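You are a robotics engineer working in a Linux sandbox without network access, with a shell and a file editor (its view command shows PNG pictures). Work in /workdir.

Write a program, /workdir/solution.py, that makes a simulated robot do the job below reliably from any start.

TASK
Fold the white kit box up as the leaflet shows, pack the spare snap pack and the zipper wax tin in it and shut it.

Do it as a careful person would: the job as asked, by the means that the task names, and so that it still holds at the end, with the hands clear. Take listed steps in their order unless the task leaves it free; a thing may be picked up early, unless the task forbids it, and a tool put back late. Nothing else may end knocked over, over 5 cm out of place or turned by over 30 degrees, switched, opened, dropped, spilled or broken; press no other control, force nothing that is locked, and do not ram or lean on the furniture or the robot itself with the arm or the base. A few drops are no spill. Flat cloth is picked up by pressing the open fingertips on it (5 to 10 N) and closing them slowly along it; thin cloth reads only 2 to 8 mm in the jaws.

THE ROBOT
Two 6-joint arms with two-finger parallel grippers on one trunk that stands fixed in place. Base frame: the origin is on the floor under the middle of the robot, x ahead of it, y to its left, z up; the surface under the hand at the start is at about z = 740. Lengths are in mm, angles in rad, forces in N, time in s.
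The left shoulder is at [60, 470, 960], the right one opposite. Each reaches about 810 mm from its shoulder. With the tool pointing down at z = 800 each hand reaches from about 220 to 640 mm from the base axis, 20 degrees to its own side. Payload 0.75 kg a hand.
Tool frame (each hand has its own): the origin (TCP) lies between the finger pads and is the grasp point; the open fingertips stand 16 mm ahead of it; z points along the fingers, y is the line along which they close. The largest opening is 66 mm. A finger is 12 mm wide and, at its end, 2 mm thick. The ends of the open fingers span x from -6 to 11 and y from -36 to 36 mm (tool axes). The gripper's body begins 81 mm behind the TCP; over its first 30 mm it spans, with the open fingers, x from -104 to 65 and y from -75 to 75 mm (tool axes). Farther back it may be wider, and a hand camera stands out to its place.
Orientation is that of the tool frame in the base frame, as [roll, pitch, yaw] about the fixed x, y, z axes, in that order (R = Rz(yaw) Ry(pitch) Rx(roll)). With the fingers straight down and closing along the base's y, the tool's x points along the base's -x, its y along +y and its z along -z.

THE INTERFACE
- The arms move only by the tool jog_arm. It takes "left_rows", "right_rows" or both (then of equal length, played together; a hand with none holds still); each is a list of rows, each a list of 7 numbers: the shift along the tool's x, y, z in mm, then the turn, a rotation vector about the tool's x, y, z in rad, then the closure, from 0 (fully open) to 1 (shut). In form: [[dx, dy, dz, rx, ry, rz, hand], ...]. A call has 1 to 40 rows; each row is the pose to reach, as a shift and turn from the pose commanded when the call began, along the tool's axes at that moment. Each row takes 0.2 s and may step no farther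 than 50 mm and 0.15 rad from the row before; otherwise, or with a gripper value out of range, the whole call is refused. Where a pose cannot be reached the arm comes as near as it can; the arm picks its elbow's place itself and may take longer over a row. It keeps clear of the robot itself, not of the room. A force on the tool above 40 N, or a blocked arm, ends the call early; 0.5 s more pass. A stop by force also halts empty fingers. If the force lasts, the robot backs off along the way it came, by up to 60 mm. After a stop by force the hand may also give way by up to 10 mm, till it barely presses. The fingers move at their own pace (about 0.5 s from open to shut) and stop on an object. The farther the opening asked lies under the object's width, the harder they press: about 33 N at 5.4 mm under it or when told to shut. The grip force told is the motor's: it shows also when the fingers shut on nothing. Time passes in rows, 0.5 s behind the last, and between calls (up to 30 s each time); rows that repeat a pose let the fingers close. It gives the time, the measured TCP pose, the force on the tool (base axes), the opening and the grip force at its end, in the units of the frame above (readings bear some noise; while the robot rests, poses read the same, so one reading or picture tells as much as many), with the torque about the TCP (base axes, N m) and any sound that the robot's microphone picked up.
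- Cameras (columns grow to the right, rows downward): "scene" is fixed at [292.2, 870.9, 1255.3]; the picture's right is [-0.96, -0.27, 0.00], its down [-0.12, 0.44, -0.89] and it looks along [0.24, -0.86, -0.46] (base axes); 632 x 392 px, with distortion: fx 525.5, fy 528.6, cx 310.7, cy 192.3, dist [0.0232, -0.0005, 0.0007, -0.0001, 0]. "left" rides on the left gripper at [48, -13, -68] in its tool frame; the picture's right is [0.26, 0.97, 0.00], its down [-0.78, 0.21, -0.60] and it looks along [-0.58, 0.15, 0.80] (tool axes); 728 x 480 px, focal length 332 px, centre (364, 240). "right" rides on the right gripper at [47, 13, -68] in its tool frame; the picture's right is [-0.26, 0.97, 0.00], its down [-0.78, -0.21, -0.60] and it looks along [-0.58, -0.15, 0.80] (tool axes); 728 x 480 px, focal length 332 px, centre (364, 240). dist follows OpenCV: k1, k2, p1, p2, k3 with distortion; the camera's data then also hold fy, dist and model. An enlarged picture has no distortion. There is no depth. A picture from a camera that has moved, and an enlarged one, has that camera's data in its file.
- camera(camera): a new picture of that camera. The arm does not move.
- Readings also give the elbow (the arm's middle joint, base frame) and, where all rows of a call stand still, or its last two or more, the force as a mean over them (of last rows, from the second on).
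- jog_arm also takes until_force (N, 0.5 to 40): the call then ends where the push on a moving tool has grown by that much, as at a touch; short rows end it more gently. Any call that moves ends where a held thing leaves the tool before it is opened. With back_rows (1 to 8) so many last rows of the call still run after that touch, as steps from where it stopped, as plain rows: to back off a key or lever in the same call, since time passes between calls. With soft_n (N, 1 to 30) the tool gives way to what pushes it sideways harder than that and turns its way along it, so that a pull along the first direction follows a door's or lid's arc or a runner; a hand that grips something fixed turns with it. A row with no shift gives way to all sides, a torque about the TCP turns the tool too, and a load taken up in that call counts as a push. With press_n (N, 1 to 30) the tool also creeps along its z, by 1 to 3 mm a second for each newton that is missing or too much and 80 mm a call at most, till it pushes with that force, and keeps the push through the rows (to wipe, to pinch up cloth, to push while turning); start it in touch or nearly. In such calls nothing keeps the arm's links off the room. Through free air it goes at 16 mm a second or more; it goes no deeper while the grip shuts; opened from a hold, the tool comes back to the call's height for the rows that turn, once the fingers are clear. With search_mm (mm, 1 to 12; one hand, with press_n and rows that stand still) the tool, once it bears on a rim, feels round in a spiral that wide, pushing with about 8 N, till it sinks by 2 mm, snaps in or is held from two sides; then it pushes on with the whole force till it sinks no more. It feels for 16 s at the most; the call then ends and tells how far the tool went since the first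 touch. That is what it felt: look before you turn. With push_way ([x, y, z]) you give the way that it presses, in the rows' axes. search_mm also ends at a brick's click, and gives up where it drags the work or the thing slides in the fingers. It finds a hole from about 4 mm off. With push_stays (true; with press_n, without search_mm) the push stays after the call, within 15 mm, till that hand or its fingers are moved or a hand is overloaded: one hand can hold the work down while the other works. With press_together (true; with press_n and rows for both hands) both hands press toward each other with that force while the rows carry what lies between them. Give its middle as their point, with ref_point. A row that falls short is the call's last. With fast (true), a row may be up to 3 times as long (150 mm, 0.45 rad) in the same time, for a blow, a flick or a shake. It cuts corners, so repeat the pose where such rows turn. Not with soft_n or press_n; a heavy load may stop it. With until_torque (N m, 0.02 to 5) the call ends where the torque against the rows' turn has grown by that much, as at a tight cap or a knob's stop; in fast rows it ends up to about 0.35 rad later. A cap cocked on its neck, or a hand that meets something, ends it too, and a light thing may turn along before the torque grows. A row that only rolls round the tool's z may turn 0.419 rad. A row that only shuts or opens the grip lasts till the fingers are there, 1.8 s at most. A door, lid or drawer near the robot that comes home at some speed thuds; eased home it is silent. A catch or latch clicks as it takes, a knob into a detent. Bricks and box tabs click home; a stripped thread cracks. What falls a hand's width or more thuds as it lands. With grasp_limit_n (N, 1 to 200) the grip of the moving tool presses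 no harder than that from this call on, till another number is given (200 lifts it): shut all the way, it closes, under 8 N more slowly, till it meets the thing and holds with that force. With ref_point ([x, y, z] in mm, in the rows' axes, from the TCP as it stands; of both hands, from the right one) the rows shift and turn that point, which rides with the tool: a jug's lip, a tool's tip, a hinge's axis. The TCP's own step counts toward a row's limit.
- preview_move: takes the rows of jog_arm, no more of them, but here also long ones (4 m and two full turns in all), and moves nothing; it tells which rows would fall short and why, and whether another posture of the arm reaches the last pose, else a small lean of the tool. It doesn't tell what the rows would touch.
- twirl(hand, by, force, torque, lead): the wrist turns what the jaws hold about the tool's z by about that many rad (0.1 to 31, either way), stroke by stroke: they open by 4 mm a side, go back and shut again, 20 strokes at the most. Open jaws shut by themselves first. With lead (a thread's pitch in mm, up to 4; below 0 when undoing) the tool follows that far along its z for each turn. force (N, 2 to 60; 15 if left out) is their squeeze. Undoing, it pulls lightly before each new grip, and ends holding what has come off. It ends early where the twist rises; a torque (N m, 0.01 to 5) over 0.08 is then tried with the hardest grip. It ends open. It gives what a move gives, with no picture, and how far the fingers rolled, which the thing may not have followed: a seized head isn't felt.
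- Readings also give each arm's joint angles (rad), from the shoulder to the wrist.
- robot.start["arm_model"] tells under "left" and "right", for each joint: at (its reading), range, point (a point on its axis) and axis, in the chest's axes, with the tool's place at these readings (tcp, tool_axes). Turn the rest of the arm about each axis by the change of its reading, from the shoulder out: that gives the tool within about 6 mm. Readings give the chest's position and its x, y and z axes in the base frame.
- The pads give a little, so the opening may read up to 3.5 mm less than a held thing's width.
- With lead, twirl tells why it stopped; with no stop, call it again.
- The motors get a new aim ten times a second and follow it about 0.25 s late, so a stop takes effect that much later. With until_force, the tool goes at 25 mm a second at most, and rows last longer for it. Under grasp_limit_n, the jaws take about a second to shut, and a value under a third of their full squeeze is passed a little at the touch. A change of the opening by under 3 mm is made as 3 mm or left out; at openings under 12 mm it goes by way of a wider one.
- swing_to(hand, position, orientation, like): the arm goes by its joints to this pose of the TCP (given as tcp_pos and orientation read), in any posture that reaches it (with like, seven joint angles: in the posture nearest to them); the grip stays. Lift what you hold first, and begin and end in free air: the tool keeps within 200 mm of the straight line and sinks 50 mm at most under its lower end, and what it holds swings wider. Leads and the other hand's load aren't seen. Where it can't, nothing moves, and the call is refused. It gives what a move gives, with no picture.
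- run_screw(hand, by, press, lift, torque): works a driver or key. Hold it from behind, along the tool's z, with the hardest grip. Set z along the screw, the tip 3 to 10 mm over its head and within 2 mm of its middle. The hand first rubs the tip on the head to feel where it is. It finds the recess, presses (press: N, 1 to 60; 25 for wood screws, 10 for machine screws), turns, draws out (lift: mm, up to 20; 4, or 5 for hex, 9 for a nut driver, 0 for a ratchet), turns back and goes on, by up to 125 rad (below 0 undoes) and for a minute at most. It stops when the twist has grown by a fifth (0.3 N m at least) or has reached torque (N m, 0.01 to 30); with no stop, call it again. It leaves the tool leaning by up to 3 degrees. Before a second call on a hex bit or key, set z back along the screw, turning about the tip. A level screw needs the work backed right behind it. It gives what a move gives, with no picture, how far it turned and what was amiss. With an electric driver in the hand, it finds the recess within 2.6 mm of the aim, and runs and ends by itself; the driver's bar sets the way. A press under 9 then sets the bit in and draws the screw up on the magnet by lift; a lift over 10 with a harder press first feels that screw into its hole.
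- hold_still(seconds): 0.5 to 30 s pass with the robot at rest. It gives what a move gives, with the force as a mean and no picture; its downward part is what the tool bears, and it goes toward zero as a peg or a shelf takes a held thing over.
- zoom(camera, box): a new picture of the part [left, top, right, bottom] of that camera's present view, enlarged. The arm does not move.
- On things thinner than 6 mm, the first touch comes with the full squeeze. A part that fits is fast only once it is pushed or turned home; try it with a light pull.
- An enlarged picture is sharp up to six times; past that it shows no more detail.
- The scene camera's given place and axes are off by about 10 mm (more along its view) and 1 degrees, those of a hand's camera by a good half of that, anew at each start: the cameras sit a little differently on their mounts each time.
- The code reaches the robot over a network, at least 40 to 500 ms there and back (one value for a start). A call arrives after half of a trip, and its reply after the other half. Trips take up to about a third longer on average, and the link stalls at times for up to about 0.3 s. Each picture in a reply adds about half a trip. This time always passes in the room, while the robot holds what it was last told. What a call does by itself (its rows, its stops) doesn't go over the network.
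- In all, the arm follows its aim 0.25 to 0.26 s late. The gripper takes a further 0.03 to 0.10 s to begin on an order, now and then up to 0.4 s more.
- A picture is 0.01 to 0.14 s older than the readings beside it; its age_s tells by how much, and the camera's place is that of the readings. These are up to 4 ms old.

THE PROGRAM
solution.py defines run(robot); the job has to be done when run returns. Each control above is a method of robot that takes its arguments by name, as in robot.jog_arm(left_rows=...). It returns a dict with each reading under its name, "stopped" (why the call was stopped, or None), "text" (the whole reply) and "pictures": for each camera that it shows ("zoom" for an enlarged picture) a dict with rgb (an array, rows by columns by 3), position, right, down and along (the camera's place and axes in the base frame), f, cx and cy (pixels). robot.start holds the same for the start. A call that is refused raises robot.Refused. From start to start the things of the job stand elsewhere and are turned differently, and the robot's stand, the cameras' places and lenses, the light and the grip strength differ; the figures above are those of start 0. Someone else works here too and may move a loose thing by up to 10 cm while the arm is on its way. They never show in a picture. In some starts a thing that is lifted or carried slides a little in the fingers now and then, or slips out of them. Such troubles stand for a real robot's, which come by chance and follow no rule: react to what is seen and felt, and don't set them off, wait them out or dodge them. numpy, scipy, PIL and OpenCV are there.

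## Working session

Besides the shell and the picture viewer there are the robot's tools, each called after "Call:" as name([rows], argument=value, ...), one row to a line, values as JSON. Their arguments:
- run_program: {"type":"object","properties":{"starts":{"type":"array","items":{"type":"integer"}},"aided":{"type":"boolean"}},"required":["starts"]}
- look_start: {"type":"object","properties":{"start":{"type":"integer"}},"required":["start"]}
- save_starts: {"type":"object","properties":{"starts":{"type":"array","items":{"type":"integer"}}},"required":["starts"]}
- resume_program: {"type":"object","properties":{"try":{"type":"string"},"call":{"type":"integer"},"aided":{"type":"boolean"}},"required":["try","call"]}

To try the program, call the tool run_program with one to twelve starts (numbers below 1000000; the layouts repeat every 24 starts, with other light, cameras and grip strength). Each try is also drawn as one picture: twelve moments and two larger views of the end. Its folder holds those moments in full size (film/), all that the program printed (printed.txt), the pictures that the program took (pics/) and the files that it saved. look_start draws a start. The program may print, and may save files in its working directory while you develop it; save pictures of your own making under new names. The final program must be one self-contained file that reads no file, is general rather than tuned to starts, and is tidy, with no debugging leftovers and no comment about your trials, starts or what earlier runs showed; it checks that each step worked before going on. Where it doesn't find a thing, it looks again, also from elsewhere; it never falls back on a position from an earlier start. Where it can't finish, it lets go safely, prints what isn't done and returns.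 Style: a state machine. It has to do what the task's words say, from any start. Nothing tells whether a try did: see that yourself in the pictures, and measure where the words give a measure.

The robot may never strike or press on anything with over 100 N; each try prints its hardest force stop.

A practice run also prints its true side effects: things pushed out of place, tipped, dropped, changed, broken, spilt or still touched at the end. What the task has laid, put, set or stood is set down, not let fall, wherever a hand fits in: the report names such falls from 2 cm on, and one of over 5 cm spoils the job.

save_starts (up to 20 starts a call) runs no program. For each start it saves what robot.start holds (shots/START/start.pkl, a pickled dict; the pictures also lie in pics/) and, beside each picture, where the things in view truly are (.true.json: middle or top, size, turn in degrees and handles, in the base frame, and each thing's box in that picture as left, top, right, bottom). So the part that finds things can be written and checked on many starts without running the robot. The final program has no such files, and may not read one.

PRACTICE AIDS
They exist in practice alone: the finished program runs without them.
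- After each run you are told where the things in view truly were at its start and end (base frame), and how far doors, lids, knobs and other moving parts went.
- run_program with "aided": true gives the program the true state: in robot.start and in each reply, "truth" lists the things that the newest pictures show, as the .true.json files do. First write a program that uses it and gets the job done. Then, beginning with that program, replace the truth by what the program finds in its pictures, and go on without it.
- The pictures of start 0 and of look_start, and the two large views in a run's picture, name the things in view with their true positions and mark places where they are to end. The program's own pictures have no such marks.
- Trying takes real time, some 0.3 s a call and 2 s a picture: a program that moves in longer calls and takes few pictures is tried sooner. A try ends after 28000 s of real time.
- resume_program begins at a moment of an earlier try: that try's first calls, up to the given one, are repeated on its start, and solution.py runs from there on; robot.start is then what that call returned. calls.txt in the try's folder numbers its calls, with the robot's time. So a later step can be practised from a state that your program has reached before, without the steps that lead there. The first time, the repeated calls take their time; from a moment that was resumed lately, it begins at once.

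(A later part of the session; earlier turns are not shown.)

```bash
cd /workdir; cat src/card.py src/sight.py
```

```text
from base import *
# ---8<---
# ---------------------------------------------------------------- the box

TABLE = 740.0
HALF_CARD = 1.4
SLOTS = [[(a, -62.3), (a, -57.6), (b, -57.6), (b, -62.3)] for a, b in ((29.5, 65.7), (-65.7, -29.5))]


def mirrored(half):
    """Closes an outline given for u >= 0, from the front to the back."""
    return list(half) + [(-u, v) for u, v in reversed(half)]


def blank_panels():
    """The flat blank as name: (parent, point on the crease, axis of the fold, outline).

    u runs across the blank, v from the front wall toward the lid, both from the middle of the floor.
    """
    panels = {
        "floor": (None, None, None, mirrored([(86.5, -66.65), (86.5, 66.65)])),
        "front": ("floor", (0, -66.65), (-1, 0), mirrored([(87.8, -121.65), (87.8, -66.65)])),
        "top": ("front", (0, -121.65), (-1, 0), mirrored([(83.6, -128.35), (83.6, -121.65)])),
        "inner": ("top", (0, -128.35), (-1, 0), mirrored([(80.3, -180.3), (83.6, -128.35)])),
        "back": ("floor", (0, 66.65), (1, 0), mirrored([(85.1, 66.65), (85.1, 121.65)])),
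        "lid": ("back", (0, 121.65), (1, 0), mirrored([(82.6, 121.65), (82.6, 244.9)])),
        "flap": ("lid", (0, 244.9), (1, 0), mirrored([(77, 244.9), (65.7, 290.7)])),
    }
    ear = [(89.4, 63.2), (139.7, 63.2), (139.7, 102), (129.8, 122), (89.4, 122)]
    wing = [(82 + 47.3 * k / 5, 126.5 + 52.5 * (k / 5) ** 2) for k in range(6)] + [(129.2, 219.2), (82, 237.4)]
    for s in (-1, 1):
        def side(points, w=1):
            return [(s * u, w * v) for u, v in points][::s * w]
        panels["side", s] = ("floor", (s * 86.5, 0), (0, -s),
                             side([(86.5, -63.2), (141.5, -63.2), (141.5, 63.2), (86.5, 63.2)]))
        for w in (-1, 1):
            panels["ear", s, w] = (("side", s), (s * 114, w * 63.2), (w, 0), side(ear, w))
        panels["wing", s] = ("lid", (s * 82, 0), (0, -s), side(wing))
        panels["tab", s] = ("inner", None, None, side([(31.8, -183.1), (63.2, -183.1), (65, -180.3), (30, -180.3)]))
    return panels


PANELS = blank_panels()
CREASES = [name for name, panel in PANELS.items() if panel[1]]


def lift(points, w=0.0):
    points = np.asarray(points, float)
    return np.concatenate([points, np.full(points.shape[:-1] + (1,), w)], -1)


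def sides_of(outline):
    """The corners of a convex outline, the length and direction of its sides and their outward normals."""
    corners = np.array(outline, float)
    along = np.roll(corners, -1, 0) - corners
    length = np.linalg.norm(along, axis=1)
    along /= length[:, None]
    return corners, length, along, np.column_stack([along[:, 1], -along[:, 0]])


SIDES = {name: sides_of(panel[3]) for name, panel in PANELS.items()}


def within(name, points, margin=0.0):
    corners, _, _, normal = SIDES[name]
    return (points[..., :2] @ normal.T - (corners * normal).sum(1)).max(-1) < margin


def carried_by(crease):
    return [crease] + [n for name, panel in PANELS.items() if panel[0] == crease for n in carried_by(name)]


class Box:
    """Where the box lies (its floor's middle, on the table) and how far each crease is folded, in degrees."""

    def __init__(self, T, angles=None):
        self.T = T
        self.angles = dict.fromkeys(CREASES, 0.0) | (angles or {})

    @staticmethod
    def at(x, y, yaw, angles=None):
        return Box(pose(rot(Z * yaw * RAD), [x, y, TABLE]), angles)

    @property
    def yaw(self):
        return math.atan2(self.T[1, 0], self.T[0, 0]) / RAD

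    def bent(self, angles):
        return Box(self.T, self.angles | angles)

    def level(self):
        return Box.at(*self.T[:2, 3], self.yaw, self.angles)

    def point(self, u, v, height=0.0):
        return apply(self.T, [u, v, height])

    def frames(self):
        """For each panel, the transform from the flat blank's coordinates to the room."""
        frames = {None: self.T @ pose(p=Z * HALF_CARD)}
        for name, (parent, point, axis, _) in PANELS.items():
            frames[name] = frames[parent]
            if point and self.angles[name]:
                frames[name] = frames[parent] @ turn_about(lift(point), lift(axis) * self.angles[name] * RAD)
        del frames[None]
        return frames

    def corners(self):
        return np.vstack([apply(T, lift(SIDES[name][0])) for name, T in self.frames().items()])

    def flat_spots(self):
        """Places for a fingertip on the panels that lie on the table, where it bears on little else."""
        spots = {"floor": [(55, -35), (60, 45)], "front": [(65, -95)], "inner": [(60, -150)], "back": [(62, 95)],
                 "lid": [(62, 145), (62, 222)], "flap": [(48, 266)]}
        spots = {name: [(s * u, v) for u, v in places for s in (-1, 1)] for name, places in spots.items()}
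        for s in (-1, 1):
            spots |= {("side", s): [(s * 114, 0)], ("ear", s, -1): [(s * 112, -92)], ("ear", s, 1): [(s * 112, 92)],
                      ("wing", s): [(s * 104, 195)]}
        frames = self.frames()
        return [spot for name, places in spots.items() for spot in places
                if frames[name][2, 2] > 0.998 and apply(frames[name], lift(spot))[2] < TABLE + 5]


def first_hit(frames, eye, points):
    """For rays from the eye through the points, the index of the first panel that each meets, or -1."""
    nearest, index = np.full(len(points), np.inf), np.full(len(points), -1)
    for k, (name, T) in enumerate(frames.items()):
        origin, way = apply(inv(T), eye), (points - eye) @ T[:3, :3]
        far = (math.copysign(HALF_CARD, origin[2]) - origin[2]) / np.where(way[:, 2] == 0, 1e-9, way[:, 2])
        hit = (far > 0) & (far < nearest) & within(name, origin + far[:, None] * way, 0.1)
        nearest[hit], index[hit] = far[hit], k
    return index
from motion import *
from card import *
from scipy.ndimage import map_coordinates
from scipy.optimize import least_squares
# ---8<---
# ---------------------------------------------------------------- pictures

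MOUNT = {hand: pose(axes([-0.5766, e * 0.1527, 0.8026], x=[e * 0.256, 0.9666, 0]), [47.6, -e * 12.65, -67])
         for hand, e in zip(HANDS, (1, -1))}
FINGER_OUTLINE = np.array([[16.2, 9.2, -14], [8.15, 2, 16], [8.15, 0, 16], [-1.25, -0.2, 16], [-12.4, 3, -14]])


class View:
    """A picture without distortion. told is its camera's pose as the robot gave it, eye the best one known."""

    def __init__(self, picture, camera, tool=None):
        self.camera, self.tool = camera, tool
        self.focus = np.array([picture["f"], picture.get("fy", picture["f"])], float)
        self.centre = np.array([picture["cx"], picture["cy"]], float)
        self.rgb = np.asarray(picture["rgb"])
        if picture.get("dist") is not None:
            lens = np.array([[self.focus[0], 0, self.centre[0]], [0, self.focus[1], self.centre[1]], [0, 0, 1]])
            self.rgb = cv2.undistort(self.rgb, lens, np.array(picture["dist"], float))
        R = Rotation.from_matrix(np.column_stack([picture["right"], picture["down"], picture["along"]])).as_matrix()
        self.eye = self.told = pose(R, picture["position"])
        self.size = np.array(self.rgb.shape[1::-1])
        self.smooth = cv2.GaussianBlur(self.rgb.astype("f4"), (0, 0), 0.8)
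        self.white = np.percentile(self.smooth[..., 2], 92)
        dark = (self.smooth.max(-1) < 0.33 * self.white).astype("u1")
        self.hidden = cv2.dilate(cv2.morphologyEx(dark, cv2.MORPH_OPEN, np.ones((9, 9))), np.ones((9, 9)))
        self.shade = np.where(self.hidden, np.nan, self.smooth[..., 2] / self.white)

    def project(self, points):
        q = apply(inv(self.eye), points)
        return np.where(q[..., 2:] > 20, self.centre + self.focus * q[..., :2] / np.maximum(q[..., 2:], 20), -1e4)

    def holds(self, pixels, margin=3):
        return ((pixels > margin) & (pixels < self.size - 1 - margin)).all(-1)

    def colours(self, points):
        """The colours seen at a grid of points, and which of them lie in the picture."""
        pixels = self.project(points).astype("f4")
        return cv2.remap(self.smooth, pixels[..., 0], pixels[..., 1], cv2.INTER_LINEAR), self.holds(pixels)


def grid(xs, ys, z):
    return lift(np.stack(np.meshgrid(xs, ys, indexing="ij"), -1), z)


def skew(v):
    return np.array([[0, -v[2], v[1]], [v[2], 0, -v[0]], [-v[1], v[0], 0]])


def spread(arm, mm, rad):
    """Covariance of a shift and turn about the origin, for a doubt of mm and rad about the point at arm."""
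    carry = np.block([[np.eye(3), skew(arm)], [np.zeros((3, 3)), np.eye(3)]])
    return carry @ np.diag(np.r_[np.ones(3) * mm, np.ones(3) * rad] ** 2) @ carry.T


def nudged(T, step):
    return pose(rot(step[3:6]) @ T[:3, :3], T[:3, 3] + step[:3])


def offset(A, B):
    """The shift and turn that take pose B to pose A."""
    return np.r_[A[:3, 3] - B[:3, 3], rotvec(A[:3, :3] @ B[:3, :3].T)]


def find_edges(view, shade, points, along, outward, reach):
    """Looks across model edges, up to reach pixels, for the steepest fall of shade toward their outside.

    Gives where one was found, how many pixels off it is, and the pixels that a shift of each point is worth.
    """
    pixels = view.project(points)
    tangent = view.project(points + 0.1 * along) - pixels
    normal = np.column_stack([tangent[:, 1], -tangent[:, 0]]) / (np.linalg.norm(tangent, axis=1)[:, None] + 1e-9)
    normal *= np.sign((normal * (view.project(points + 0.1 * outward) - pixels)).sum(1))[:, None]
    steps = np.arange(-reach - 2, reach + 2.1, 0.5)
    lines = (pixels[:, None] + normal[:, None] * steps[:, None]).transpose(2, 0, 1)[::-1]
    profile = map_coordinates(shade, lines, order=1, cval=np.nan)
    fall, steps = np.nan_to_num(profile[:, :-4] - profile[:, 4:]), steps[2:-2]
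    rows = np.arange(len(points))
    best = np.argmax(fall * np.exp(-0.5 * (steps / (0.8 * reach)) ** 2), 1).clip(1, len(steps) - 2)
    for _ in range(2):
        best = (best - 1 + np.argmax([fall[rows, best + k] for k in (-1, 0, 1)], 0)).clip(1, len(steps) - 2)
    before, peak, after = (fall[rows, best + k] for k in (-1, 0, 1))
    off = steps[best] + 0.5 * (0.5 * (before - after) / np.minimum(before - 2 * peak + after, -1e-6)).clip(-1, 1)
    q = apply(inv(view.eye), points)
    depth = np.maximum(q[:, 2:], 20)
    worth = np.column_stack([normal, -(normal * q[:, :2]).sum(1) / depth[:, 0]]) * view.focus[0] / depth
    seen = view.holds(pixels) & np.isfinite(profile[:, len(steps) // 2 + 2])
    return seen, seen & (peak > 0.11) & (before > 0) & (after > 0), off, worth @ view.eye[:3, :3].T


def robust_step(J, off, reach, prior, gone):
    """The step that best explains the offsets, given the prior information and the way gone so far."""
    step, noise = np.zeros(len(gone)), max(reach, 3) / 2
    for _ in range(8):
        weight = 1 / (1 + ((off - J @ step) / (0.4 * noise)) ** 2) ** 2 / noise ** 2
        information = J.T @ (J * weight[:, None])
        step = np.linalg.solve(information + prior, J.T @ (weight * off) - prior @ gone)
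    return step, information


def edge_samples():
    """Points along all edges of the panels, as rows of panel index, u, v, direction and outward normal."""
    rows = []
    outlines = [(k, SIDES[name]) for k, name in enumerate(PANELS)]
    for k, (corners, lengths, along, normal) in outlines + [(0, sides_of(slot)) for slot in SLOTS]:
        for corner, length, t, n in zip(corners, lengths, along, normal):
            rows += [[k, *(corner + t * d), *t, *n] for d in np.arange(2, length - 1.9, 3.5)]
    return np.array(rows)


SAMPLES = edge_samples()
IN_SLOT = (SAMPLES[:, 0] == 0) & (np.abs(SAMPLES[:, 1:3]) < [66, 63]).all(1)


def outline_of(box, eye):
    """Those edge points of the box behind which the eye sees something other than card."""
    frames = box.frames()
    owner = SAMPLES[:, 0].astype(int)
    T = np.array(list(frames.values()))[owner]
    facing = np.sign(((eye - T[:, :3, 3]) * T[:, :3, 2]).sum(1))

    def turned(vectors):
        return np.einsum("nij,nj->ni", T[:, :3, :2], vectors)
    points = turned(SAMPLES[:, 1:3]) + T[:, :3, 3] + T[:, :3, 2] * (HALF_CARD * facing)[:, None]
    along, outward = turned(SAMPLES[:, 3:5]), turned(SAMPLES[:, 5:7])
    beyond = [first_hit(frames, eye, points + d * outward) for d in (0.6, 2)]
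    keep = (first_hit(frames, eye, points - outward) == owner) & (IN_SLOT | (beyond[0] < 0) & (beyond[1] < 0))
    return frames, owner[keep], points[keep], along[keep], outward[keep]


def edges_in(view, box, mm):
    """The box's outline in a view, matched to the edges within mm of it. Offsets count in thirds of that reach."""
    frames, owner, points, along, outward = outline_of(box, view.eye[:3, 3])
    reach = max(3, mm * view.focus[0] / np.linalg.norm(box.T[:3, 3] - view.eye[:3, 3]))
    seen, found, off, worth = find_edges(view, view.shade, points, along, outward, reach)
    return frames, owner[seen], points[seen], found[seen], off[seen] * 3 / reach, worth[seen] * 3 / reach


class Fit:
    """Fits the box to the edges in some views.

    doubt is the covariance of its pose, loose that of creases in degrees, and shake that of a camera's aim in rad.
    """

    def __init__(self, views, box, doubt, loose=None, mm=25, shake=1e-5):
        loose, views = loose or {}, [copy.copy(view) for view in views]
        aims = 6 + len(loose)
        prior = np.diag(np.r_[np.zeros(6), [(d * RAD) ** -2 for d in loose.values()], [shake ** -2] * 3 * len(views)])
        prior[:6, :6] = np.linalg.inv(doubt)
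        moved = [[k for k, name in enumerate(PANELS) if name in carried_by(crease)] for crease in loose]
        gone = np.zeros(len(prior))
        for mm in [mm * 0.72 ** k for k in range(12) if mm * 0.72 ** k > 2] + [2, 2]:
            rows, offsets, matched = [], [], []
            for k, view in enumerate(views):
                frames, owner, points, found, off, worth = edges_in(view, box, mm)
                J = np.zeros((len(points), len(prior)))
                J[:, :6] = np.hstack([worth, np.cross(points - box.T[:3, 3], worth)])
                for column, (crease, panels) in enumerate(zip(loose, moved), 6):
                    T, (_, point, axis, _) = frames[crease], PANELS[crease]
                    swing = np.cross(T[:3, :2] @ axis, points - apply(T, lift(point)))
                    J[:, column] = (worth * swing).sum(1) * np.isin(owner, panels)
                J[:, aims + 3 * k:aims + 3 * k + 3] = np.cross(worth, points - view.eye[:3, 3])
                rows.append(J[found])
                offsets.append(off[found])
                matched.append(found & (np.abs(off) < 1.5))
            step, self.information = robust_step(np.vstack(rows), np.concatenate(offsets), 3, prior, gone)
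            gone += step
            box = Box(nudged(box.T, step), box.angles | {c: box.angles[c] + d / RAD for c, d in zip(loose, step[6:])})
            for view, turn in zip(views, step[aims:].reshape(-1, 3)):
                view.eye = nudged(view.eye, np.r_[np.zeros(3), turn])
        self.views, self.box = views, box
        self.count, self.share = np.concatenate(matched).sum(), np.concatenate(matched + [[0]]).mean()


def fit_fingers(views, gap):
    """Where a hand's fingers show up in its camera: the tool's pose as seen, and the information on it."""
    view = copy.copy(views[0])
    view.eye = MOUNT[view.camera]
    shade = -np.percentile([v.smooth.mean(-1) / v.white for v in views], 80, axis=0)
    points, along, outward = [], [], []
    for s in (-1, 1):
        corners = (FINGER_OUTLINE + Y * gap / 2) * [1, s, 1]
        for a, b in zip(corners, corners[1:]):
            for d in np.arange(1, np.linalg.norm(b - a) - 0.9, 1.2):
                points.append(a + unit(b - a) * d)
                along.append(unit(b - a))
                outward.append(unit(points[-1] - (corners[0] + corners[-1] + 2 * corners[2] + corners[3]) / 5))
    points, along, outward = map(np.array, (points, along, outward))
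    T, gone, prior = np.eye(4), np.zeros(6), np.linalg.inv(spread(view.eye[:3, 3], 7, 0.007))
    for reach in (70, 55, 40, 28, 18, 12, 8, 5, 3, 3):
        seen, found, off, worth = find_edges(view, shade, apply(T, points), along, outward, reach)
        J = np.hstack([worth, np.cross(apply(T, points) - T[:3, 3], worth)])
        step, information = robust_step(J[found], off[found], reach, prior, gone)
        T, gone = nudged(T, step), gone + step
    return T, information, (found & (np.abs(off) < 2)).mean()


def search_box(view, box):
    """Likely places of the box in a view, best first, by matching its shape to the table as seen from above."""
    cell, half = 5.0, 80
    xs, ys = np.arange(-250, 1100, cell), np.arange(-800, 900, cell)
    colours, seen = view.colours(grid(xs, ys, TABLE))
    pale = np.log(colours[..., 2] + 10) * 2 - np.log(colours[..., 0] + 10)
    pale = np.where(seen, pale - np.median(pale[seen]), 0).astype("f4")
    eye, found = view.eye[:3, 3], []
    for yaw in range(-180, 180, 6):
        card = np.zeros((2 * half + 1,) * 2, "u1")
        for name, T in Box.at(*box.T[:2, 3], yaw, box.angles).frames().items():
            corners = apply(T, lift(SIDES[name][0]))
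            shadow = eye + (corners - eye) * ((TABLE - eye[2]) / (corners[:, 2:] - eye[2])) - box.T[:3, 3]
            cv2.fillConvexPoly(card, np.round(shadow[:, 1::-1] / cell + half).astype("i4"), 1)
        rim = cv2.dilate(card, np.ones((9, 9))) - card
        border = card - cv2.erode(card, np.ones((9, 9)))
        shape = 0.5 * card / card.sum() + 0.5 * border / border.sum() - rim / rim.sum()
        score = cv2.matchTemplate(pale, shape.astype("f4"), cv2.TM_CCORR)
        i, j = np.unravel_index(score.argmax(), score.shape)
        found.append((score.max(), xs[i + half], ys[j + half], yaw))
    return [Box.at(*place, box.angles) for _, *place in sorted(found, reverse=True)]
```

```bash
cd /workdir; cat src/calib.py src/space.py src/room.py src/things.py
```

```text
from sight import *
# ---8<---
# ---------------------------------------------------------------- calibration

JOINT_DOUBT = np.array([0.018, 0.018, 0.022, 0.04, 0.04, 0.04])
MOUNT_DOUBT = np.array([6, 6, 6, 0.006, 0.006, 0.006])
SCENE_DOUBT = np.array([12, 12, 12, 0.018, 0.018, 0.018])
PLACE_DOUBT = np.array([300, 300, 60])


def whitener(information, extra):
    weak = np.diag([1e-4] * 3 + [1.0] * 3)
    return np.linalg.cholesky(np.linalg.inv(np.linalg.inv(information[:6, :6] + weak) + extra)).T


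class Calibration:
    """Finds the joints' offsets and the cameras' true places from views of the flat blank and of the fingers."""

    def __init__(self, scene):
        self.scene = scene.told
        self.doubt = np.concatenate([JOINT_DOUBT, MOUNT_DOUBT] * 2 + [SCENE_DOUBT])
        self.errors = np.zeros(30)
        self.fits, self.fingers = [], {}

    def offsets(self, hand, errors=None):
        """The errors of a hand's joint readings and of its camera's mount."""
        errors = self.errors if errors is None else errors
        return errors[:24].reshape(2, 2, 6)[HANDS.index(hand)]

    def eye(self, view, errors=None):
        errors = self.errors if errors is None else errors
        if view.camera == "scene":
            return nudged(self.scene, errors[24:30]) @ inv(self.scene) @ view.told
        joint, mount = self.offsets(view.camera, errors)
        return forward(view.camera, view.tool + joint) @ nudged(MOUNT[view.camera], mount)

    def solve(self, box):
        """Uses the fits, which all show the blank lying near the given place, and gives its true place."""
        views = [fit.views[0] for fit in self.fits]
        weights = [whitener(fit.information, spread(view.eye[:3, 3] - fit.box.T[:3, 3], 0.8, 0.003)
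                            * (0.02 if view.camera == "scene" else 1)) for fit, view in zip(self.fits, views)]
        fingers = [(hand, T, whitener(information, spread(np.zeros(3), 0.5, 0.02)))
                   for hand, (T, information) in self.fingers.items()]
        guess = np.r_[box.T[:2, 3], box.yaw]

        def misfit(x):
            errors, T = x[:30] * self.doubt, Box.at(*(guess + x[30:] * PLACE_DOUBT)).T
            parts = [x]
            for fit, view, W in zip(self.fits, views, weights):
                parts.append(W @ offset(view.eye @ inv(self.eye(view, errors)) @ T, fit.box.T))
            for hand, seen, W in fingers:
                parts.append(W @ offset(MOUNT[hand] @ inv(nudged(MOUNT[hand], self.offsets(hand, errors)[1])), seen))
            return np.concatenate(parts)
        x = least_squares(misfit, np.r_[self.errors / self.doubt, np.zeros(3)], method="lm").x
        result = least_squares(misfit, x, loss="soft_l1", f_scale=2, max_nfev=6)
        self.errors = result.x[:30] * self.doubt
        self.misfits = np.linalg.norm(result.fun[33:].reshape(-1, 6), axis=1)
        return Box.at(*(guess + result.x[30:] * PLACE_DOUBT))
from calib import *
from scipy.spatial import ConvexHull
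import functools, itertools
# ---8<---
# ---------------------------------------------------------------- the hands' shape and the room they need

STAND = (188.0, 842.0)


def block(*spans):
    return np.array(list(itertools.product(*spans)), float)


def thinned(points, cell):
    return points[np.unique(np.round(points / cell), axis=0, return_index=True)[1]]


@functools.cache
def hand_shape(hand, gap):
    """A hand as convex parts, in its tool frame: points on their surface, and the planes of each."""
    finger = np.vstack([block(x, y, [TIP - depth]) for depth, x, y in (
        (0, (-3, 8), (0, 2)), (62, (-26, 30), (4.5, 26)), (72, (-26, 30), (5, 27.5)), (97, (-18, 22), (6, 27.5)))])
    eye = MOUNT[hand][1, 3]
    parts = [(finger + Y * gap / 2) * [1, s, 1] for s in (-1, 1)] + [
        block((-20, 22), (-75, 75), (-103, -75)), block((-35, 35), (-45, 45), (-104, -96)),
        block((40, 66), (eye - 13, eye + 13), (-90, -63)), block((-38, 25), (-28, 28), (-230, -104)),
        np.vstack([block((-108, -60), (-22, 22), (-135, -90)), block((-60, -20), (-12, 12), (-150, -125))])]
    points, planes = [], []
    for part in parts:
        hull = ConvexHull(part)
        planes.append(np.unique(hull.equations.round(4), axis=0).astype("f4"))
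        for a, b, c in part[hull.simplices]:
            n = int(max(map(np.linalg.norm, (b - a, c - a, c - b))) / 8) + 1
            points += [a + (b - a) * i / n + (c - a) * j / n for i in range(n + 1) for j in range(n + 1 - i)]
    return np.vstack(parts + [thinned(np.array(points), 10)]), planes


def hand_points(hand, step):
    return apply(step.T, hand_shape(hand, 6 * round(step.gap / 6))[0])


def clearance(hand, step, points):
    """About how far the points are from the hand, up to 40 mm."""
    T = inv(step.T).astype("f4")
    x, y, z = points = T[:3, :3] @ points.T.astype("f4") + T[:3, 3:]
    points = points[:, (np.abs(x + 20) < 130) & (np.abs(y) < 115) & (np.abs(z + 105) < 165)]
    parts = hand_shape(hand, 6 * round(step.gap / 6))[1]
    return float(min((planes[:, :3] @ points + planes[:, 3:]).max(0).min(initial=40) for planes in parts))


def arm_line(hand, step):
    """Points on the middle line of the forearm and the wrist."""
    _, points, T = chain(hand, joints(hand, step.T))
    return np.vstack([np.linspace(points[2], points[4], 10), np.linspace(points[4], apply(T, -110 * Z), 4)])


class Sweep:
    """The room that an arm passes through, and other points for the other arm to keep away from."""

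    def __init__(self, hand, steps, *others):
        self.hand = OTHER[hand]
        steps = steps[:1] + between({hand: steps}, 20, 0.2)[hand]
        self.points = np.vstack([thinned(np.vstack([hand_points(hand, step) for step in steps]), 9), *others])
        self.line = thinned(np.vstack([arm_line(hand, step) for step in steps]), 15)

    def leaves(self, step):
        """The room that is left to the other arm at a step."""
        apart = np.linalg.norm(arm_line(self.hand, step)[:, None] - self.line, axis=-1).min()
        return min(apart - 100, clearance(self.hand, step, self.points))


def panel_points(name):
    corners, lengths, along, _ = SIDES[name]
    rim = [corner + t * d for corner, length, t in zip(corners, lengths, along) for d in np.arange(0, length, 5)]
    face = grid(*(np.arange(low + 5, high, 10) for low, high in zip(corners.min(0), corners.max(0))), 0).reshape(-1, 3)
    return np.vstack([lift(rim), face[within(name, face)]])


PANEL_POINTS = {name: panel_points(name) for name in PANELS}


def card_points(box, without=()):
    return np.vstack([apply(T, PANEL_POINTS[name]) for name, T in box.frames().items() if name not in without])


def standing(box, without=()):
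    """Points on the parts of the box that rise from the table."""
    points = card_points(box, without)
    return points[points[:, 2] > TABLE + 8]


def pointing(heading, pitch, roll):
    """The tool's axes when it points along the heading, pitch degrees downward; at roll 0 its camera is underneath."""
    return rot(Z * heading * RAD) @ rot(Y * (90 + pitch) * RAD) @ rot(Z * roll * RAD)


def holding(R, local, point):
    """The pose with axes R that brings a point of the tool to a point in the room."""
    return pose(R, np.asarray(point, float) - R @ np.asarray(local, float))


def fingertip(R, point):
    """The shut fingers, resting with their lowest corner at the point's height."""
    low = (block((-3, 8), (-2, 2), [0]) @ R.T)
    return Step(holding(R, TIP * Z + R.T @ low[low[:, 2] < low[:, 2].min() + 0.6].mean(0), point), 0.0)


def blade(R, point, behind, gap=OPEN):
    """The open hand with the tip of one finger at the point: the one that lies toward behind."""
    return Step(holding(R, [2.5, math.copysign(gap / 2 + 1, R[:, 1] @ behind), TIP], point), gap)


def heading_of(vector):
    return math.atan2(vector[1], vector[0]) / RAD
from space import *
from scipy import ndimage
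# ---8<---
# ---------------------------------------------------------------- the table


def borders(view, box):
    """Where the table's colour ends in a view: rows of x, y, the way to the table, and how pale it is beyond."""
    cell = 2.5
    points = grid(*(box.point(0, 50)[k] + np.arange(-420, 420, cell) for k in (0, 1)), TABLE)
    colours, seen = view.colours(points)
    seen &= points[..., 0] > STAND[0] + 15
    if view.camera in HANDS:
        seen &= colours.max(-1) > 0.33 * view.white
    flat = apply(inv(box.T), points)
    card = np.any([within(name, flat, 6) for name in PANELS], 0)
    logs = np.log(colours + 8)
    look = np.stack([logs[..., 0] - logs[..., 2], logs[..., 0] - logs[..., 1], logs.mean(-1)], -1)
    around = ndimage.binary_dilation(card, iterations=20) & ~card & seen & (colours.max(-1) > 0.33 * view.white)
    if around.sum() < 200:
        return np.empty((0, 5))
    unlike = look - np.median(look[around], 0)
    wood = np.exp(-0.5 * ((unlike / [0.2, 0.12, 0.45]) ** 2).sum(-1))
    slopes = np.array([ndimage.gaussian_filter(look / [0.1, 0.06, 0.15], (1, 1, 0), order) for order in ((1, 0, 0), (0, 1, 0))])
    strength = np.linalg.norm(slopes, axis=(0, 3))
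    i, j = np.nonzero((strength > 0.35) & ndimage.binary_erosion(seen & ~card, iterations=4))
    way = np.array([ndimage.gaussian_filter(wood, 1.5, order)[i, j] for order in ((1, 0), (0, 1))])
    way /= np.linalg.norm(way, axis=0) + 1e-9

    def beside(image, cells):
        return map_coordinates(image, np.array([i, j]) + cells * way, order=1)
    crest = (strength[i, j] >= beside(strength, 1)) & (strength[i, j] > beside(strength, -1))
    keep = crest & (beside(wood, 3) > 0.4) & (beside(wood, 3) > beside(wood, -3) + 0.15)
    pale = (beside(unlike[..., 0], -3) < -0.15) & (beside(logs[..., 2], -3) > beside(logs[..., 2], 3) + 0.25)
    return np.column_stack([points[i, j, :2], way.T, pale])[keep]


def straight_line(marks, angles, middle, nearest, farthest):
    """The direction across the line that most of the marks lie on, and those marks."""
    best = (np.array([1.0, 0.0]), marks[:0])
    for angle in angles:
        way = np.array([math.cos(angle * RAD), math.sin(angle * RAD)])
        facing = marks[marks[:, 2:4] @ way > 0.9]
        distance = (middle - facing[:, :2]) @ way
        counts, bounds = np.histogram(distance, np.arange(nearest, farthest, 2.0))
        on = np.abs(distance - bounds[np.convolve(counts, [1, 2, 1], "same").argmax()] - 1) < 3
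        if on.sum() > len(best[1]):
            best = (way, facing[on])
    return best


class Room:
    """The free strip of the table, between its near edge and whatever stands at its back."""

    def __init__(self, views, box):
        found, middle = [borders(view, box) for view in views], box.point(0, 50)[:2]
        if not self.find_edge(np.vstack(found), middle, np.arange(-70, 70.1, 0.5), 30):
            raise Stuck("the table's edge is not to be seen")
        # From outside the table its side face shows too, and passes for more of the top.
        from_above = [marks for marks, view in zip(found, views) if self.depth(view.eye[:3, 3]) > -30]
        self.find_edge(np.vstack(from_above + [found[0][:0]]), middle, heading_of(self.inward) + np.arange(-2, 2.1, 0.5), 100)
        marks = np.vstack(found)
        _, at_back = straight_line(marks[marks[:, 4] > 0], heading_of(-self.inward) + np.arange(-12, 13), middle, 110, 400)
        self.back = np.percentile(self.depth(at_back), 3) if len(at_back) > 25 else self.depth(middle) + 250

    def find_edge(self, marks, middle, angles, least):
        way, on_edge = straight_line(marks, angles, middle, 30, 330)
        if len(on_edge) >= least:
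            across = np.linalg.svd(on_edge[:, :2] - on_edge[:, :2].mean(0), full_matrices=False)[2][1]
            self.inward = across * np.sign(across @ way)
            self.edge = (on_edge[:, :2] @ self.inward).mean()
        return len(on_edge) >= least

    def depth(self, points):
        """How far in from the table's edge the points lie."""
        return np.asarray(points)[..., :2] @ self.inward - self.edge
from room import *
# ---8<---
# ---------------------------------------------------------------- the things to pack

THICKNESS = 18.0


class Item:
    """A flat thing to pack. tint weighs a picture's log colours so that its own colour comes to more than 1."""

    def __init__(self, name, length, width, tint, across):
        self.name, self.width, self.tint, self.across = name, width, np.array(tint), across
        self.round = length == width
        turns = np.arange(20) * math.pi / 10
        outline = np.column_stack([np.cos(turns), np.sin(turns)]) if self.round else block((-1, 1), (-1, 1))
        self.corners = np.vstack([lift(outline * [length / 2, width / 2], z) for z in (0, THICKNESS)])
        self.T, self.packed = None, False

    def points(self):
        return np.vstack([apply(self.T, self.corners * [scale, scale, 1]) for scale in (1, 0.5)])

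    def grasps(self):
        """Poses of the tool in the thing's frame, each with the turns that the thing may then have in the box."""
        for lean, turn in itertools.product((0, 10, -10, 20, -20, 30, -30), range(0, 360, 30 if self.round else 180)):
            yield holding(pointing(turn, 90 + lean, 0), [2.5, 0, TIP], Z * (4 + abs(lean) / 10)), (-turn, 180 - turn)

    def blobs(self, view, room):
        """Places on the table where the view has a patch of the thing's colour that is not too large for it."""
        mask = (np.log(view.smooth + 8) @ self.tint > 1).astype("u1")
        _, _, stats, centres = cv2.connectedComponentsWithStats(cv2.morphologyEx(mask, cv2.MORPH_CLOSE, np.ones((3, 3))))
        for area, centre in zip(stats[1:, cv2.CC_STAT_AREA], centres[1:]):
            ray = view.eye[:3, :3] @ np.r_[(centre - view.centre) / view.focus, 1]
            far = (TABLE + THICKNESS / 2 - view.eye[2, 3]) / min(ray[2], -1e-6)
            point = view.eye[:3, 3] + far * ray
            if 120 < area * (far / view.focus[0]) ** 2 < 7000 and 0 < room.depth(point) < room.back + 150 and abs(point[1]) < 750:
                yield point[:2]

    def fit(self, view, T, mm=14):
        """The pose near T at which the thing's outline suits the view best, and the share of the outline that is seen."""
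        ring = apply(T, lift([(55 * math.cos(a), 55 * math.sin(a)) for a in np.arange(0, 6.28, 0.1)]))
        colours, seen = view.colours(ring[None])
        if seen.sum() < 10:
            return 0.0, T
        unlike = np.log(view.smooth + 8) - np.log(np.median(colours[seen], 0) + 8)
        shade = np.tanh(1.5 * np.linalg.norm(unlike - 0.75 * unlike.mean(-1, keepdims=True), axis=-1))
        shade[(view.hidden > 0) & (np.log(view.smooth + 8) @ self.tint < 0.7) & (view.camera in HANDS)] = np.nan
        scale = view.focus[0] / np.linalg.norm(T[:3, 3] - view.eye[:3, 3])
        prior, gone = np.diag([15, 15, 0.1, 0.001, 0.001, 0.001 if self.round else 0.5]) ** 2, np.zeros(6)
        for reach in [max(3, scale * mm * k) for k in (1, 0.7, 0.5, 0.3, 0.2, 0.15, 0.15)]:
            corners = apply(T, self.corners)
            rim = corners[cv2.convexHull(view.project(corners).astype("f4"), returnPoints=False)[:, 0]]
            pieces = [(a + (b - a) * t, unit(b - a)) for a, b in zip(rim, np.roll(rim, -1, 0))
                      for t in np.linspace(0, 1, math.ceil(np.linalg.norm(b - a) / 4) + 2)[1:-1]]
            points, along = map(np.array, zip(*pieces))
            _, found, off, worth = find_edges(view, shade, points, along, points - corners.mean(0), reach)
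            J = np.hstack([worth, np.cross(points - T[:3, 3], worth)])
            step, _ = robust_step(J[found], off[found], reach, np.linalg.inv(prior), gone)
            T, gone = nudged(T, step), gone + step
        return (found & (np.abs(off) < max(1, 1.5 * scale))).mean(), T

    def locate(self, view, place, height=0.0):
        """Fits the thing near a place, however it is turned."""
        away, best = unit(place - view.eye[:2, 3]), (0.0, None)
        for farther, turn in itertools.product((0, 16), [0] if self.round else range(0, 180, 30)):
            T = pose(rot(Z * turn * RAD), [*(place + farther * away), TABLE + height])
            best = max(best, self.fit(view, T), key=lambda fit: fit[0])
            if best[0] > 0.9:
                break
        return best


def kit():
    return [Item("spare snap pack", 68, 46, (-2.2, 0, 2.2), -31), Item("zipper wax tin", 50, 50, (0, 1.4, -1.4), 38)]
```

```bash
cd /workdir; cat src/rig.py
```

```text
from things import *
# ---8<---
# ---------------------------------------------------------------- moving and looking

HOLD, SLIDE = 13.0, 10.0
PARKED = {hand: Step(holding(pointing(-e * 65, 74, 0), TIP * Z, [330, e * 220, 980]), OPEN) for hand, e in zip(HANDS, (1, -1))}


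class Rig(Arms):
    """The two arms and the cameras, with what is known of the table and the box."""

    def __init__(self, robot):
        super().__init__(robot)
        self.scene = View(robot.start["pictures"]["scene"], "scene")
        self.calibration = Calibration(self.scene)
        self.box, self.room = Box(pose(p=TABLE * Z)), None
        self.items = kit()

    @property
    def obstacles(self):
        return np.vstack([np.empty((0, 3))] + [item.points() for item in self.items if item.T is not None])

    # -- looking

    def picture(self, camera):
        picture = self.take(self.robot.camera(camera=camera))["pictures"][camera]
        view = View(picture, camera, self[camera].q if camera in HANDS else None)
        view.eye = self.calibration.eye(view)
        return view

    def close_up(self, points, margin=25):
        """An enlarged picture of the points from the scene camera."""
        self.scene.eye = self.calibration.eye(self.scene)
        pixels = self.scene.project(points)
        low, high = pixels.min(0) - margin, pixels.max(0) + margin
        frame = np.r_[low, high].clip(0, np.tile(self.scene.size, 2))
        view = View(self.take(self.robot.zoom(camera="scene", box=[int(c) for c in frame]))["pictures"]["zoom"], "scene")
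        view.eye = self.calibration.eye(view)
        return view

    def viewpoints(self, hand, count):
        """Poses that show the flat blank to a hand's camera from very different postures of the arm."""
        poses, other = [], Sweep(OTHER[hand], [self[OTHER[hand]].step])
        for far in (220, 300, 380, 460):
            for u, v, turn, pitch, roll in itertools.product(
                    (-40, 40), (-50, 50, 130), (-60, -30, 0, 30, 60), (55, 70, 85), (0, 60, -60, 110, -110)):
                target = self.box.point(u, v)
                R = pointing(heading_of(target - SHOULDER[hand]) + turn, pitch, roll)
                step = Step(holding(R, apply(MOUNT[hand], far * Z), target), OPEN)
                if (R @ MOUNT[hand][:3, 2])[2] < -0.6 and tip_of(step.T)[2] > TABLE + 95 and self[hand].spare(step.T) > 0.12:
                    if self.roomy(hand, step, 45) and other.leaves(step) > 50:
                        poses.append((joints(hand, step.T), step))
            if far >= 300 and len(poses) > 40:
                break
        chosen = [min(poses, key=lambda p: np.linalg.norm(p[0] - self[hand].q))]
        while len(chosen) < count:
            chosen.append(max(poses, key=lambda p: min(np.linalg.norm((p[0] - c[0]) * [3, 2, 2, 1, 1, 0.5]) for c in chosen)))
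        return [step for _, step in min(itertools.permutations(chosen), key=lambda order: np.abs(np.diff(
            [self[hand].q, *(q for q, _ in order), self[hand].q], axis=0)).max(1).sum())]

    def fit_blank(self, view, box, mm):
        doubt = spread(view.eye[:3, 3] - box.T[:3, 3], 10, 0.04) + np.diag([15, 15, 0.1, 0.001, 0.001, 0.05]) ** 2
        return Fit([view], box, doubt, mm=mm)

    def calibrate(self):
        """Finds the flat blank and the table, and with the blank as a target the errors of the arms and the cameras."""
        scene = self.picture("scene")
        calibration = self.calibration
        guess = search_box(scene, Box(pose(p=TABLE * Z)))[0]
        calibration.fits = [self.fit_blank(scene, guess, 25)]
        self.box = calibration.solve(guess)
        scene.eye = calibration.eye(scene)
        self.room = Room([scene], self.box)
        self.park(*HANDS)
        first = self.fit_blank(self.close_up(self.box.corners()), self.box, 10)
        if first.share < 0.6:
            raise Stuck("the flat box is not to be seen")
        calibration.fits = [first]
        for hand in HANDS:
            views = []
            for step in self.viewpoints(hand, 4):
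                self.travel(**{hand: step})
                views.append(self.picture(hand))
                fit = self.fit_blank(views[-1], self.box, 50)
                if fit.share > 0.7 and fit.count > 90:
                    calibration.fits.append(fit)
                    self.box = calibration.solve(self.box)
            calibration.fingers[hand] = fit_fingers(views, self[hand].gap)[:2]
            self.park(hand)
        again = self.close_up(self.box.corners())
        again.eye = first.views[0].eye @ inv(first.views[0].told) @ again.told
        if Fit([again], first.box, np.eye(6) * 1e-8, mm=2).share < 0.7 * first.share:
            raise Stuck("the box was moved while the cameras were being set up")
        self.box = calibration.solve(self.box)
        for hand in HANDS:
            self[hand].offset = calibration.offsets(hand)[0]
        views = [self.picture(camera) for camera in ("scene", *HANDS)] + [copy.copy(fit.views[0]) for fit in calibration.fits[1:]]
        for view in views:
            view.eye = calibration.eye(view)
        self.room = Room(views, self.box)

    def spot_items(self, views):
        """Looks for the things to pack, first where they were last seen. Those that are not found have no pose."""
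        for item in self.items:
            fits = [item.fit(view, item.T, 6) for view in views if item.T is not None]
            if max((share for share, _ in fits), default=0) < 0.75:
                fits += [item.locate(view, place) for view in views for place in item.blobs(view, self.room)]
            share, T = max(fits, default=(0, None), key=lambda fit: fit[0])
            item.T = T if share > 0.5 else None

    def views(self):
        return [self.close_up(np.vstack([self.box.corners(), self.box.point(0, 0, 110)]))] + [self.picture(hand) for hand in HANDS]

    def look(self, *creases):
        """Finds where the box lies, how far the given creases are bent, and where the things to pack are."""
        views = self.views()
        self.box = track(views, self.box, creases)
        self.spot_items([self.picture("scene")] + views[1:])

    # -- moving through free air

    def roomy(self, hand, step, margin=8):
        """Whether the hand keeps off the table, the robot's stand and what stands behind the box."""
        points = apply(step.T, hand_shape(hand, 6 * round(step.gap / 6))[0][:88])
        if points[32:, 2].min() < TABLE + margin or ((points[:, 0] < STAND[0]) & (points[:, 2] < STAND[1])).any():
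            return False
        if points[:, 2].min() < TABLE - 2:
            tips, roots = points[:32].reshape(2, 4, 4, 3).swapaxes(0, 1)[:2]
            fingers = np.linspace(tips, roots, 25)
            if self.room.depth(fingers[fingers[..., 2] < TABLE + 1]).max() > -6:
                return False
        return self.room.depth(points).max() < self.room.back - margin and clearance(hand, step, self.obstacles) > margin

    def allowed(self, hand, steps):
        return all(self[hand].spare(step.T) > 0 and self.roomy(hand, step) for step in steps)

    def above(self, hand, step, height=None):
        """The same pose, high enough to pass over the box."""
        height = height or max(self.box.corners()[:, 2].max(), TABLE + 25) + 25
        return step.shifted(Z * max(0, height - hand_points(hand, step)[:, 2].min()))

    def route(self, hand, start, goal, straight, height=None):
        """A way over the box that turns the wrist evenly in its joints; straight keeps the fingertips on a line."""
        a, b = joints(hand, start.T), joints(hand, goal.T)
        steps = []
        for t in np.linspace(0, 1, math.ceil(np.abs(b - a).max() / 0.1) + 2)[1:-1]:
            step = Step(forward(hand, a + (b - a) * t), goal.gap)
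            shift = straight * (tip_of(blend(start.T, goal.T, t)) - tip_of(step.T))
            steps.append(self.above(hand, step.shifted(shift), height))
        return steps + [goal]

    def best_route(self, hand, goal, others):
        """The way to the goal that leaves the most room to the other arm at its given steps, and that room."""
        start, taken = self[hand].step, Sweep(OTHER[hand], others)

        def room(way):
            turns = np.abs(np.diff([joints(hand, step.T) for step in [start] + way], axis=0)).max()
            return min(25, *map(taken.leaves, way)) - 50 * (turns > 0.3 or not self.allowed(hand, way[:-1]))
        best = (-np.inf, None)
        for straight in (1, 0.5, 0, None):
            way = (self.route(hand, start, goal, straight) if straight is not None else
                   self.route(hand, start, PARKED[hand], 0) + self.route(hand, PARKED[hand], goal, 0))
            best = max(best, (room(way), way), key=lambda option: option[0])
            if best[0] >= 25:
                break
        return best

    def travel(self, **goals):
        """Takes the hands to the goals, together if they have the room, else one after the other."""
        plans = {}
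        for first in goals:
            second = OTHER[first]
            room, way = self.best_route(first, goals[first], [self[second].step])
            if second not in goals:
                plans[room] = [{first: way}]
                continue
            more, last = self.best_route(second, goals[second], [self[first].step] + way)
            if min(room, more) > 15:
                plans = {room: [{first: way, second: last}]}
                break
            more, last = self.best_route(second, goals[second], [goals[first]])
            plans[min(room, more)] = [{first: way}, {second: last}]
        for ways in plans[max(plans)]:
            count = max(map(len, ways.values()))
            if not self.move(230, True, **{hand: way + way[-1:] * (count - len(way)) for hand, way in ways.items()}):
                raise Stuck("an arm was stopped on its way")

    def rise(self, *hands):
        self.move(120, True, **{hand: [self.above(hand, self[hand].step.shifted(Z))] for hand in hands})

    def park(self, *hands):
        self.rise(*hands)
        self.travel(**{hand: PARKED[hand] for hand in hands})

    def approach(self, **goals):
        """Goes over the box to the goals and down to them."""
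        self.rise(*goals)
        self.travel(**{hand: self.above(hand, goal) for hand, goal in goals.items()})
        if not self.place(100, **{hand: [goal] for hand, goal in goals.items()}):
            raise Stuck("a hand met something on its way down")

    # -- pressing on the card

    def press(self, force=HOLD, **steps):
        self.approach(**{hand: step.shifted(10 * Z) for hand, step in steps.items()})
        self.move(30, **{hand: [step, Step(step.T, step.gap, -force * Z)] for hand, step in steps.items()})

    def release(self, *hands):
        self.move(40, **{hand: [self[hand].step.shifted(0 * Z), self[hand].step.shifted(10 * Z)] for hand in hands})

    def holder(self, hand, spots, taken):
        """The best way for a hand to press on one of the spots, which are given best first."""
        options = []
        for (k, spot), turn, pitch, roll in itertools.product(
                enumerate(spots), (0, -30, 30, -60, 60), (85, 75, 66, 58, 50, 42, 34), (0, 90, -90, 180)):
            options.append((k * 3 + (85 - pitch) / 4 + abs(turn) / 30, spot, turn, pitch, roll))
        best = (-np.inf, None)
        for _, spot, turn, pitch, roll in sorted(options, key=lambda option: option[0]):
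            if self.room.depth(spot) < 15:
                continue
            step = fingertip(pointing(heading_of(spot - SHOULDER[hand]) + turn, pitch, roll), spot)
            if self.allowed(hand, [step, step.shifted(90 * Z)]):
                room = taken.leaves(step)
                if room > best[0]:
                    best = (room, step)
                if room > 12:
                    break
        if best[0] < 6:
            raise Stuck("no room for the holding hand")
        return best[1]

    # -- sliding the box over the table

    def kept_on_table(self, box):
        """The box, shifted so that it keeps off the back of the table and the things on it, and does not tip over its edge."""
        corners, inward = box.corners(), lift(self.room.inward)
        shift = min(0, self.room.back - 6 - self.room.depth(corners).max())
        shift = max(shift, 35 - self.room.depth(box.point(0, 45)),
                    (STAND[0] - 3 - corners[corners[:, 2] > TABLE + 30, 0].min(initial=1e3)) / inward[0])
        box = Box(pose(p=inward * shift) @ box.T, box.angles)
        low = card_points(box)
        low = low[low[:, 2] < TABLE + THICKNESS + 4]
        for item in self.items:
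            if item.T is not None and not item.packed:
                away = np.cross(Z, inward) * np.sign(np.cross(Z, inward) @ (box.T[:3, 3] - item.T[:3, 3]))
                ahead, aside = (low - item.T[:3, 3]) @ away, (low - item.T[:3, 3]) @ inward
                near = np.abs(aside) < 55
                shift = away * (np.sqrt(55 ** 2 - aside[near] ** 2) - ahead[near]).max(initial=0)
                box, low = Box(pose(p=shift) @ box.T, box.angles), low + shift
        return box

    def slide_path(self, goal):
        pivot = pose(p=45 * Y)
        a, b = self.box.T @ pivot, goal.T @ pivot
        count = math.ceil(max(np.linalg.norm(a[:3, 3] - b[:3, 3]) / 25, np.linalg.norm(offset(a, b)[3:]) / 0.15))
        path = [self.box]
        for t in np.linspace(0, 1, count + 1)[1:]:
            T = pose(blend(a, b, t)[:3, :3], blend(a, b, min(1, 1.6 * t))[:3, 3])
            path.append(self.kept_on_table(Box(T @ inv(pivot), self.box.angles)))
        return path

    def sliders(self, path):
        """Ways for both hands to keep a fingertip on the card while it follows the path; None if there are none."""
        probes = [path[k] for k in sorted({round(t) for t in np.linspace(0, len(path) - 1, 4)})]
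        walls = [standing(box) for box in probes]
        spots = self.box.flat_spots()

        def steps(hand, boxes, spot, pitch, roll):
            points = [box.point(*spot, 2 * HALF_CARD) for box in boxes]
            return [fingertip(pointing(heading_of(p - SHOULDER[hand]), pitch, roll), p) for p in points]

        def options(hand):
            for spot in spots:
                if min(self.room.depth(box.point(*spot)) for box in probes) < 15:
                    continue
                for roll in (0, 90, -90, 180):
                    for pitch in (82, 72, 62, 52):
                        way = steps(hand, probes, spot, pitch, roll)
                        if self.allowed(hand, way) and all(clearance(hand, *pair) > 6 for pair in zip(way, walls)):
                            yield way, (spot, pitch, roll)
                            break

        def worth(pair):
            (_, (a, pitch_a, _)), (_, (b, pitch_b, _)) = pair
            return min(math.dist(a, b), 320) + min(pitch_a, pitch_b)
        for (left, one), (right, two) in sorted(itertools.product(*map(options, HANDS)), key=worth, reverse=True):
            if math.dist(one[0], two[0]) > (170 if len(path) > 3 else 90) and all(
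                    Sweep("left", [a]).leaves(b) > 18 for a, b in zip(left[::-1], right[::-1])):
                left, right = steps("left", path, *one), steps("right", path, *two)
                if all(Sweep("left", [a]).leaves(b) > 12 for a, b in zip(left, right)):
                    return {"left": left, "right": right}
        return None

    def slide(self, goal):
        """One stroke toward the goal, with a fingertip of each hand on the card."""
        path = self.slide_path(goal)
        while not (ways := self.sliders(path)):
            if len(path) <= 2:
                raise Stuck("the hands cannot reach the box together")
            path = path[:max(2, len(path) * 2 // 3)]
        self.press(SLIDE, **{hand: way[0] for hand, way in ways.items()})
        self.move(60, **{hand: [Step(step.T, 0.0, -SLIDE * Z) for step in way[1:]] for hand, way in ways.items()})
        self.release(*HANDS)
        self.box = path[-1]
        self.park(*HANDS)
```

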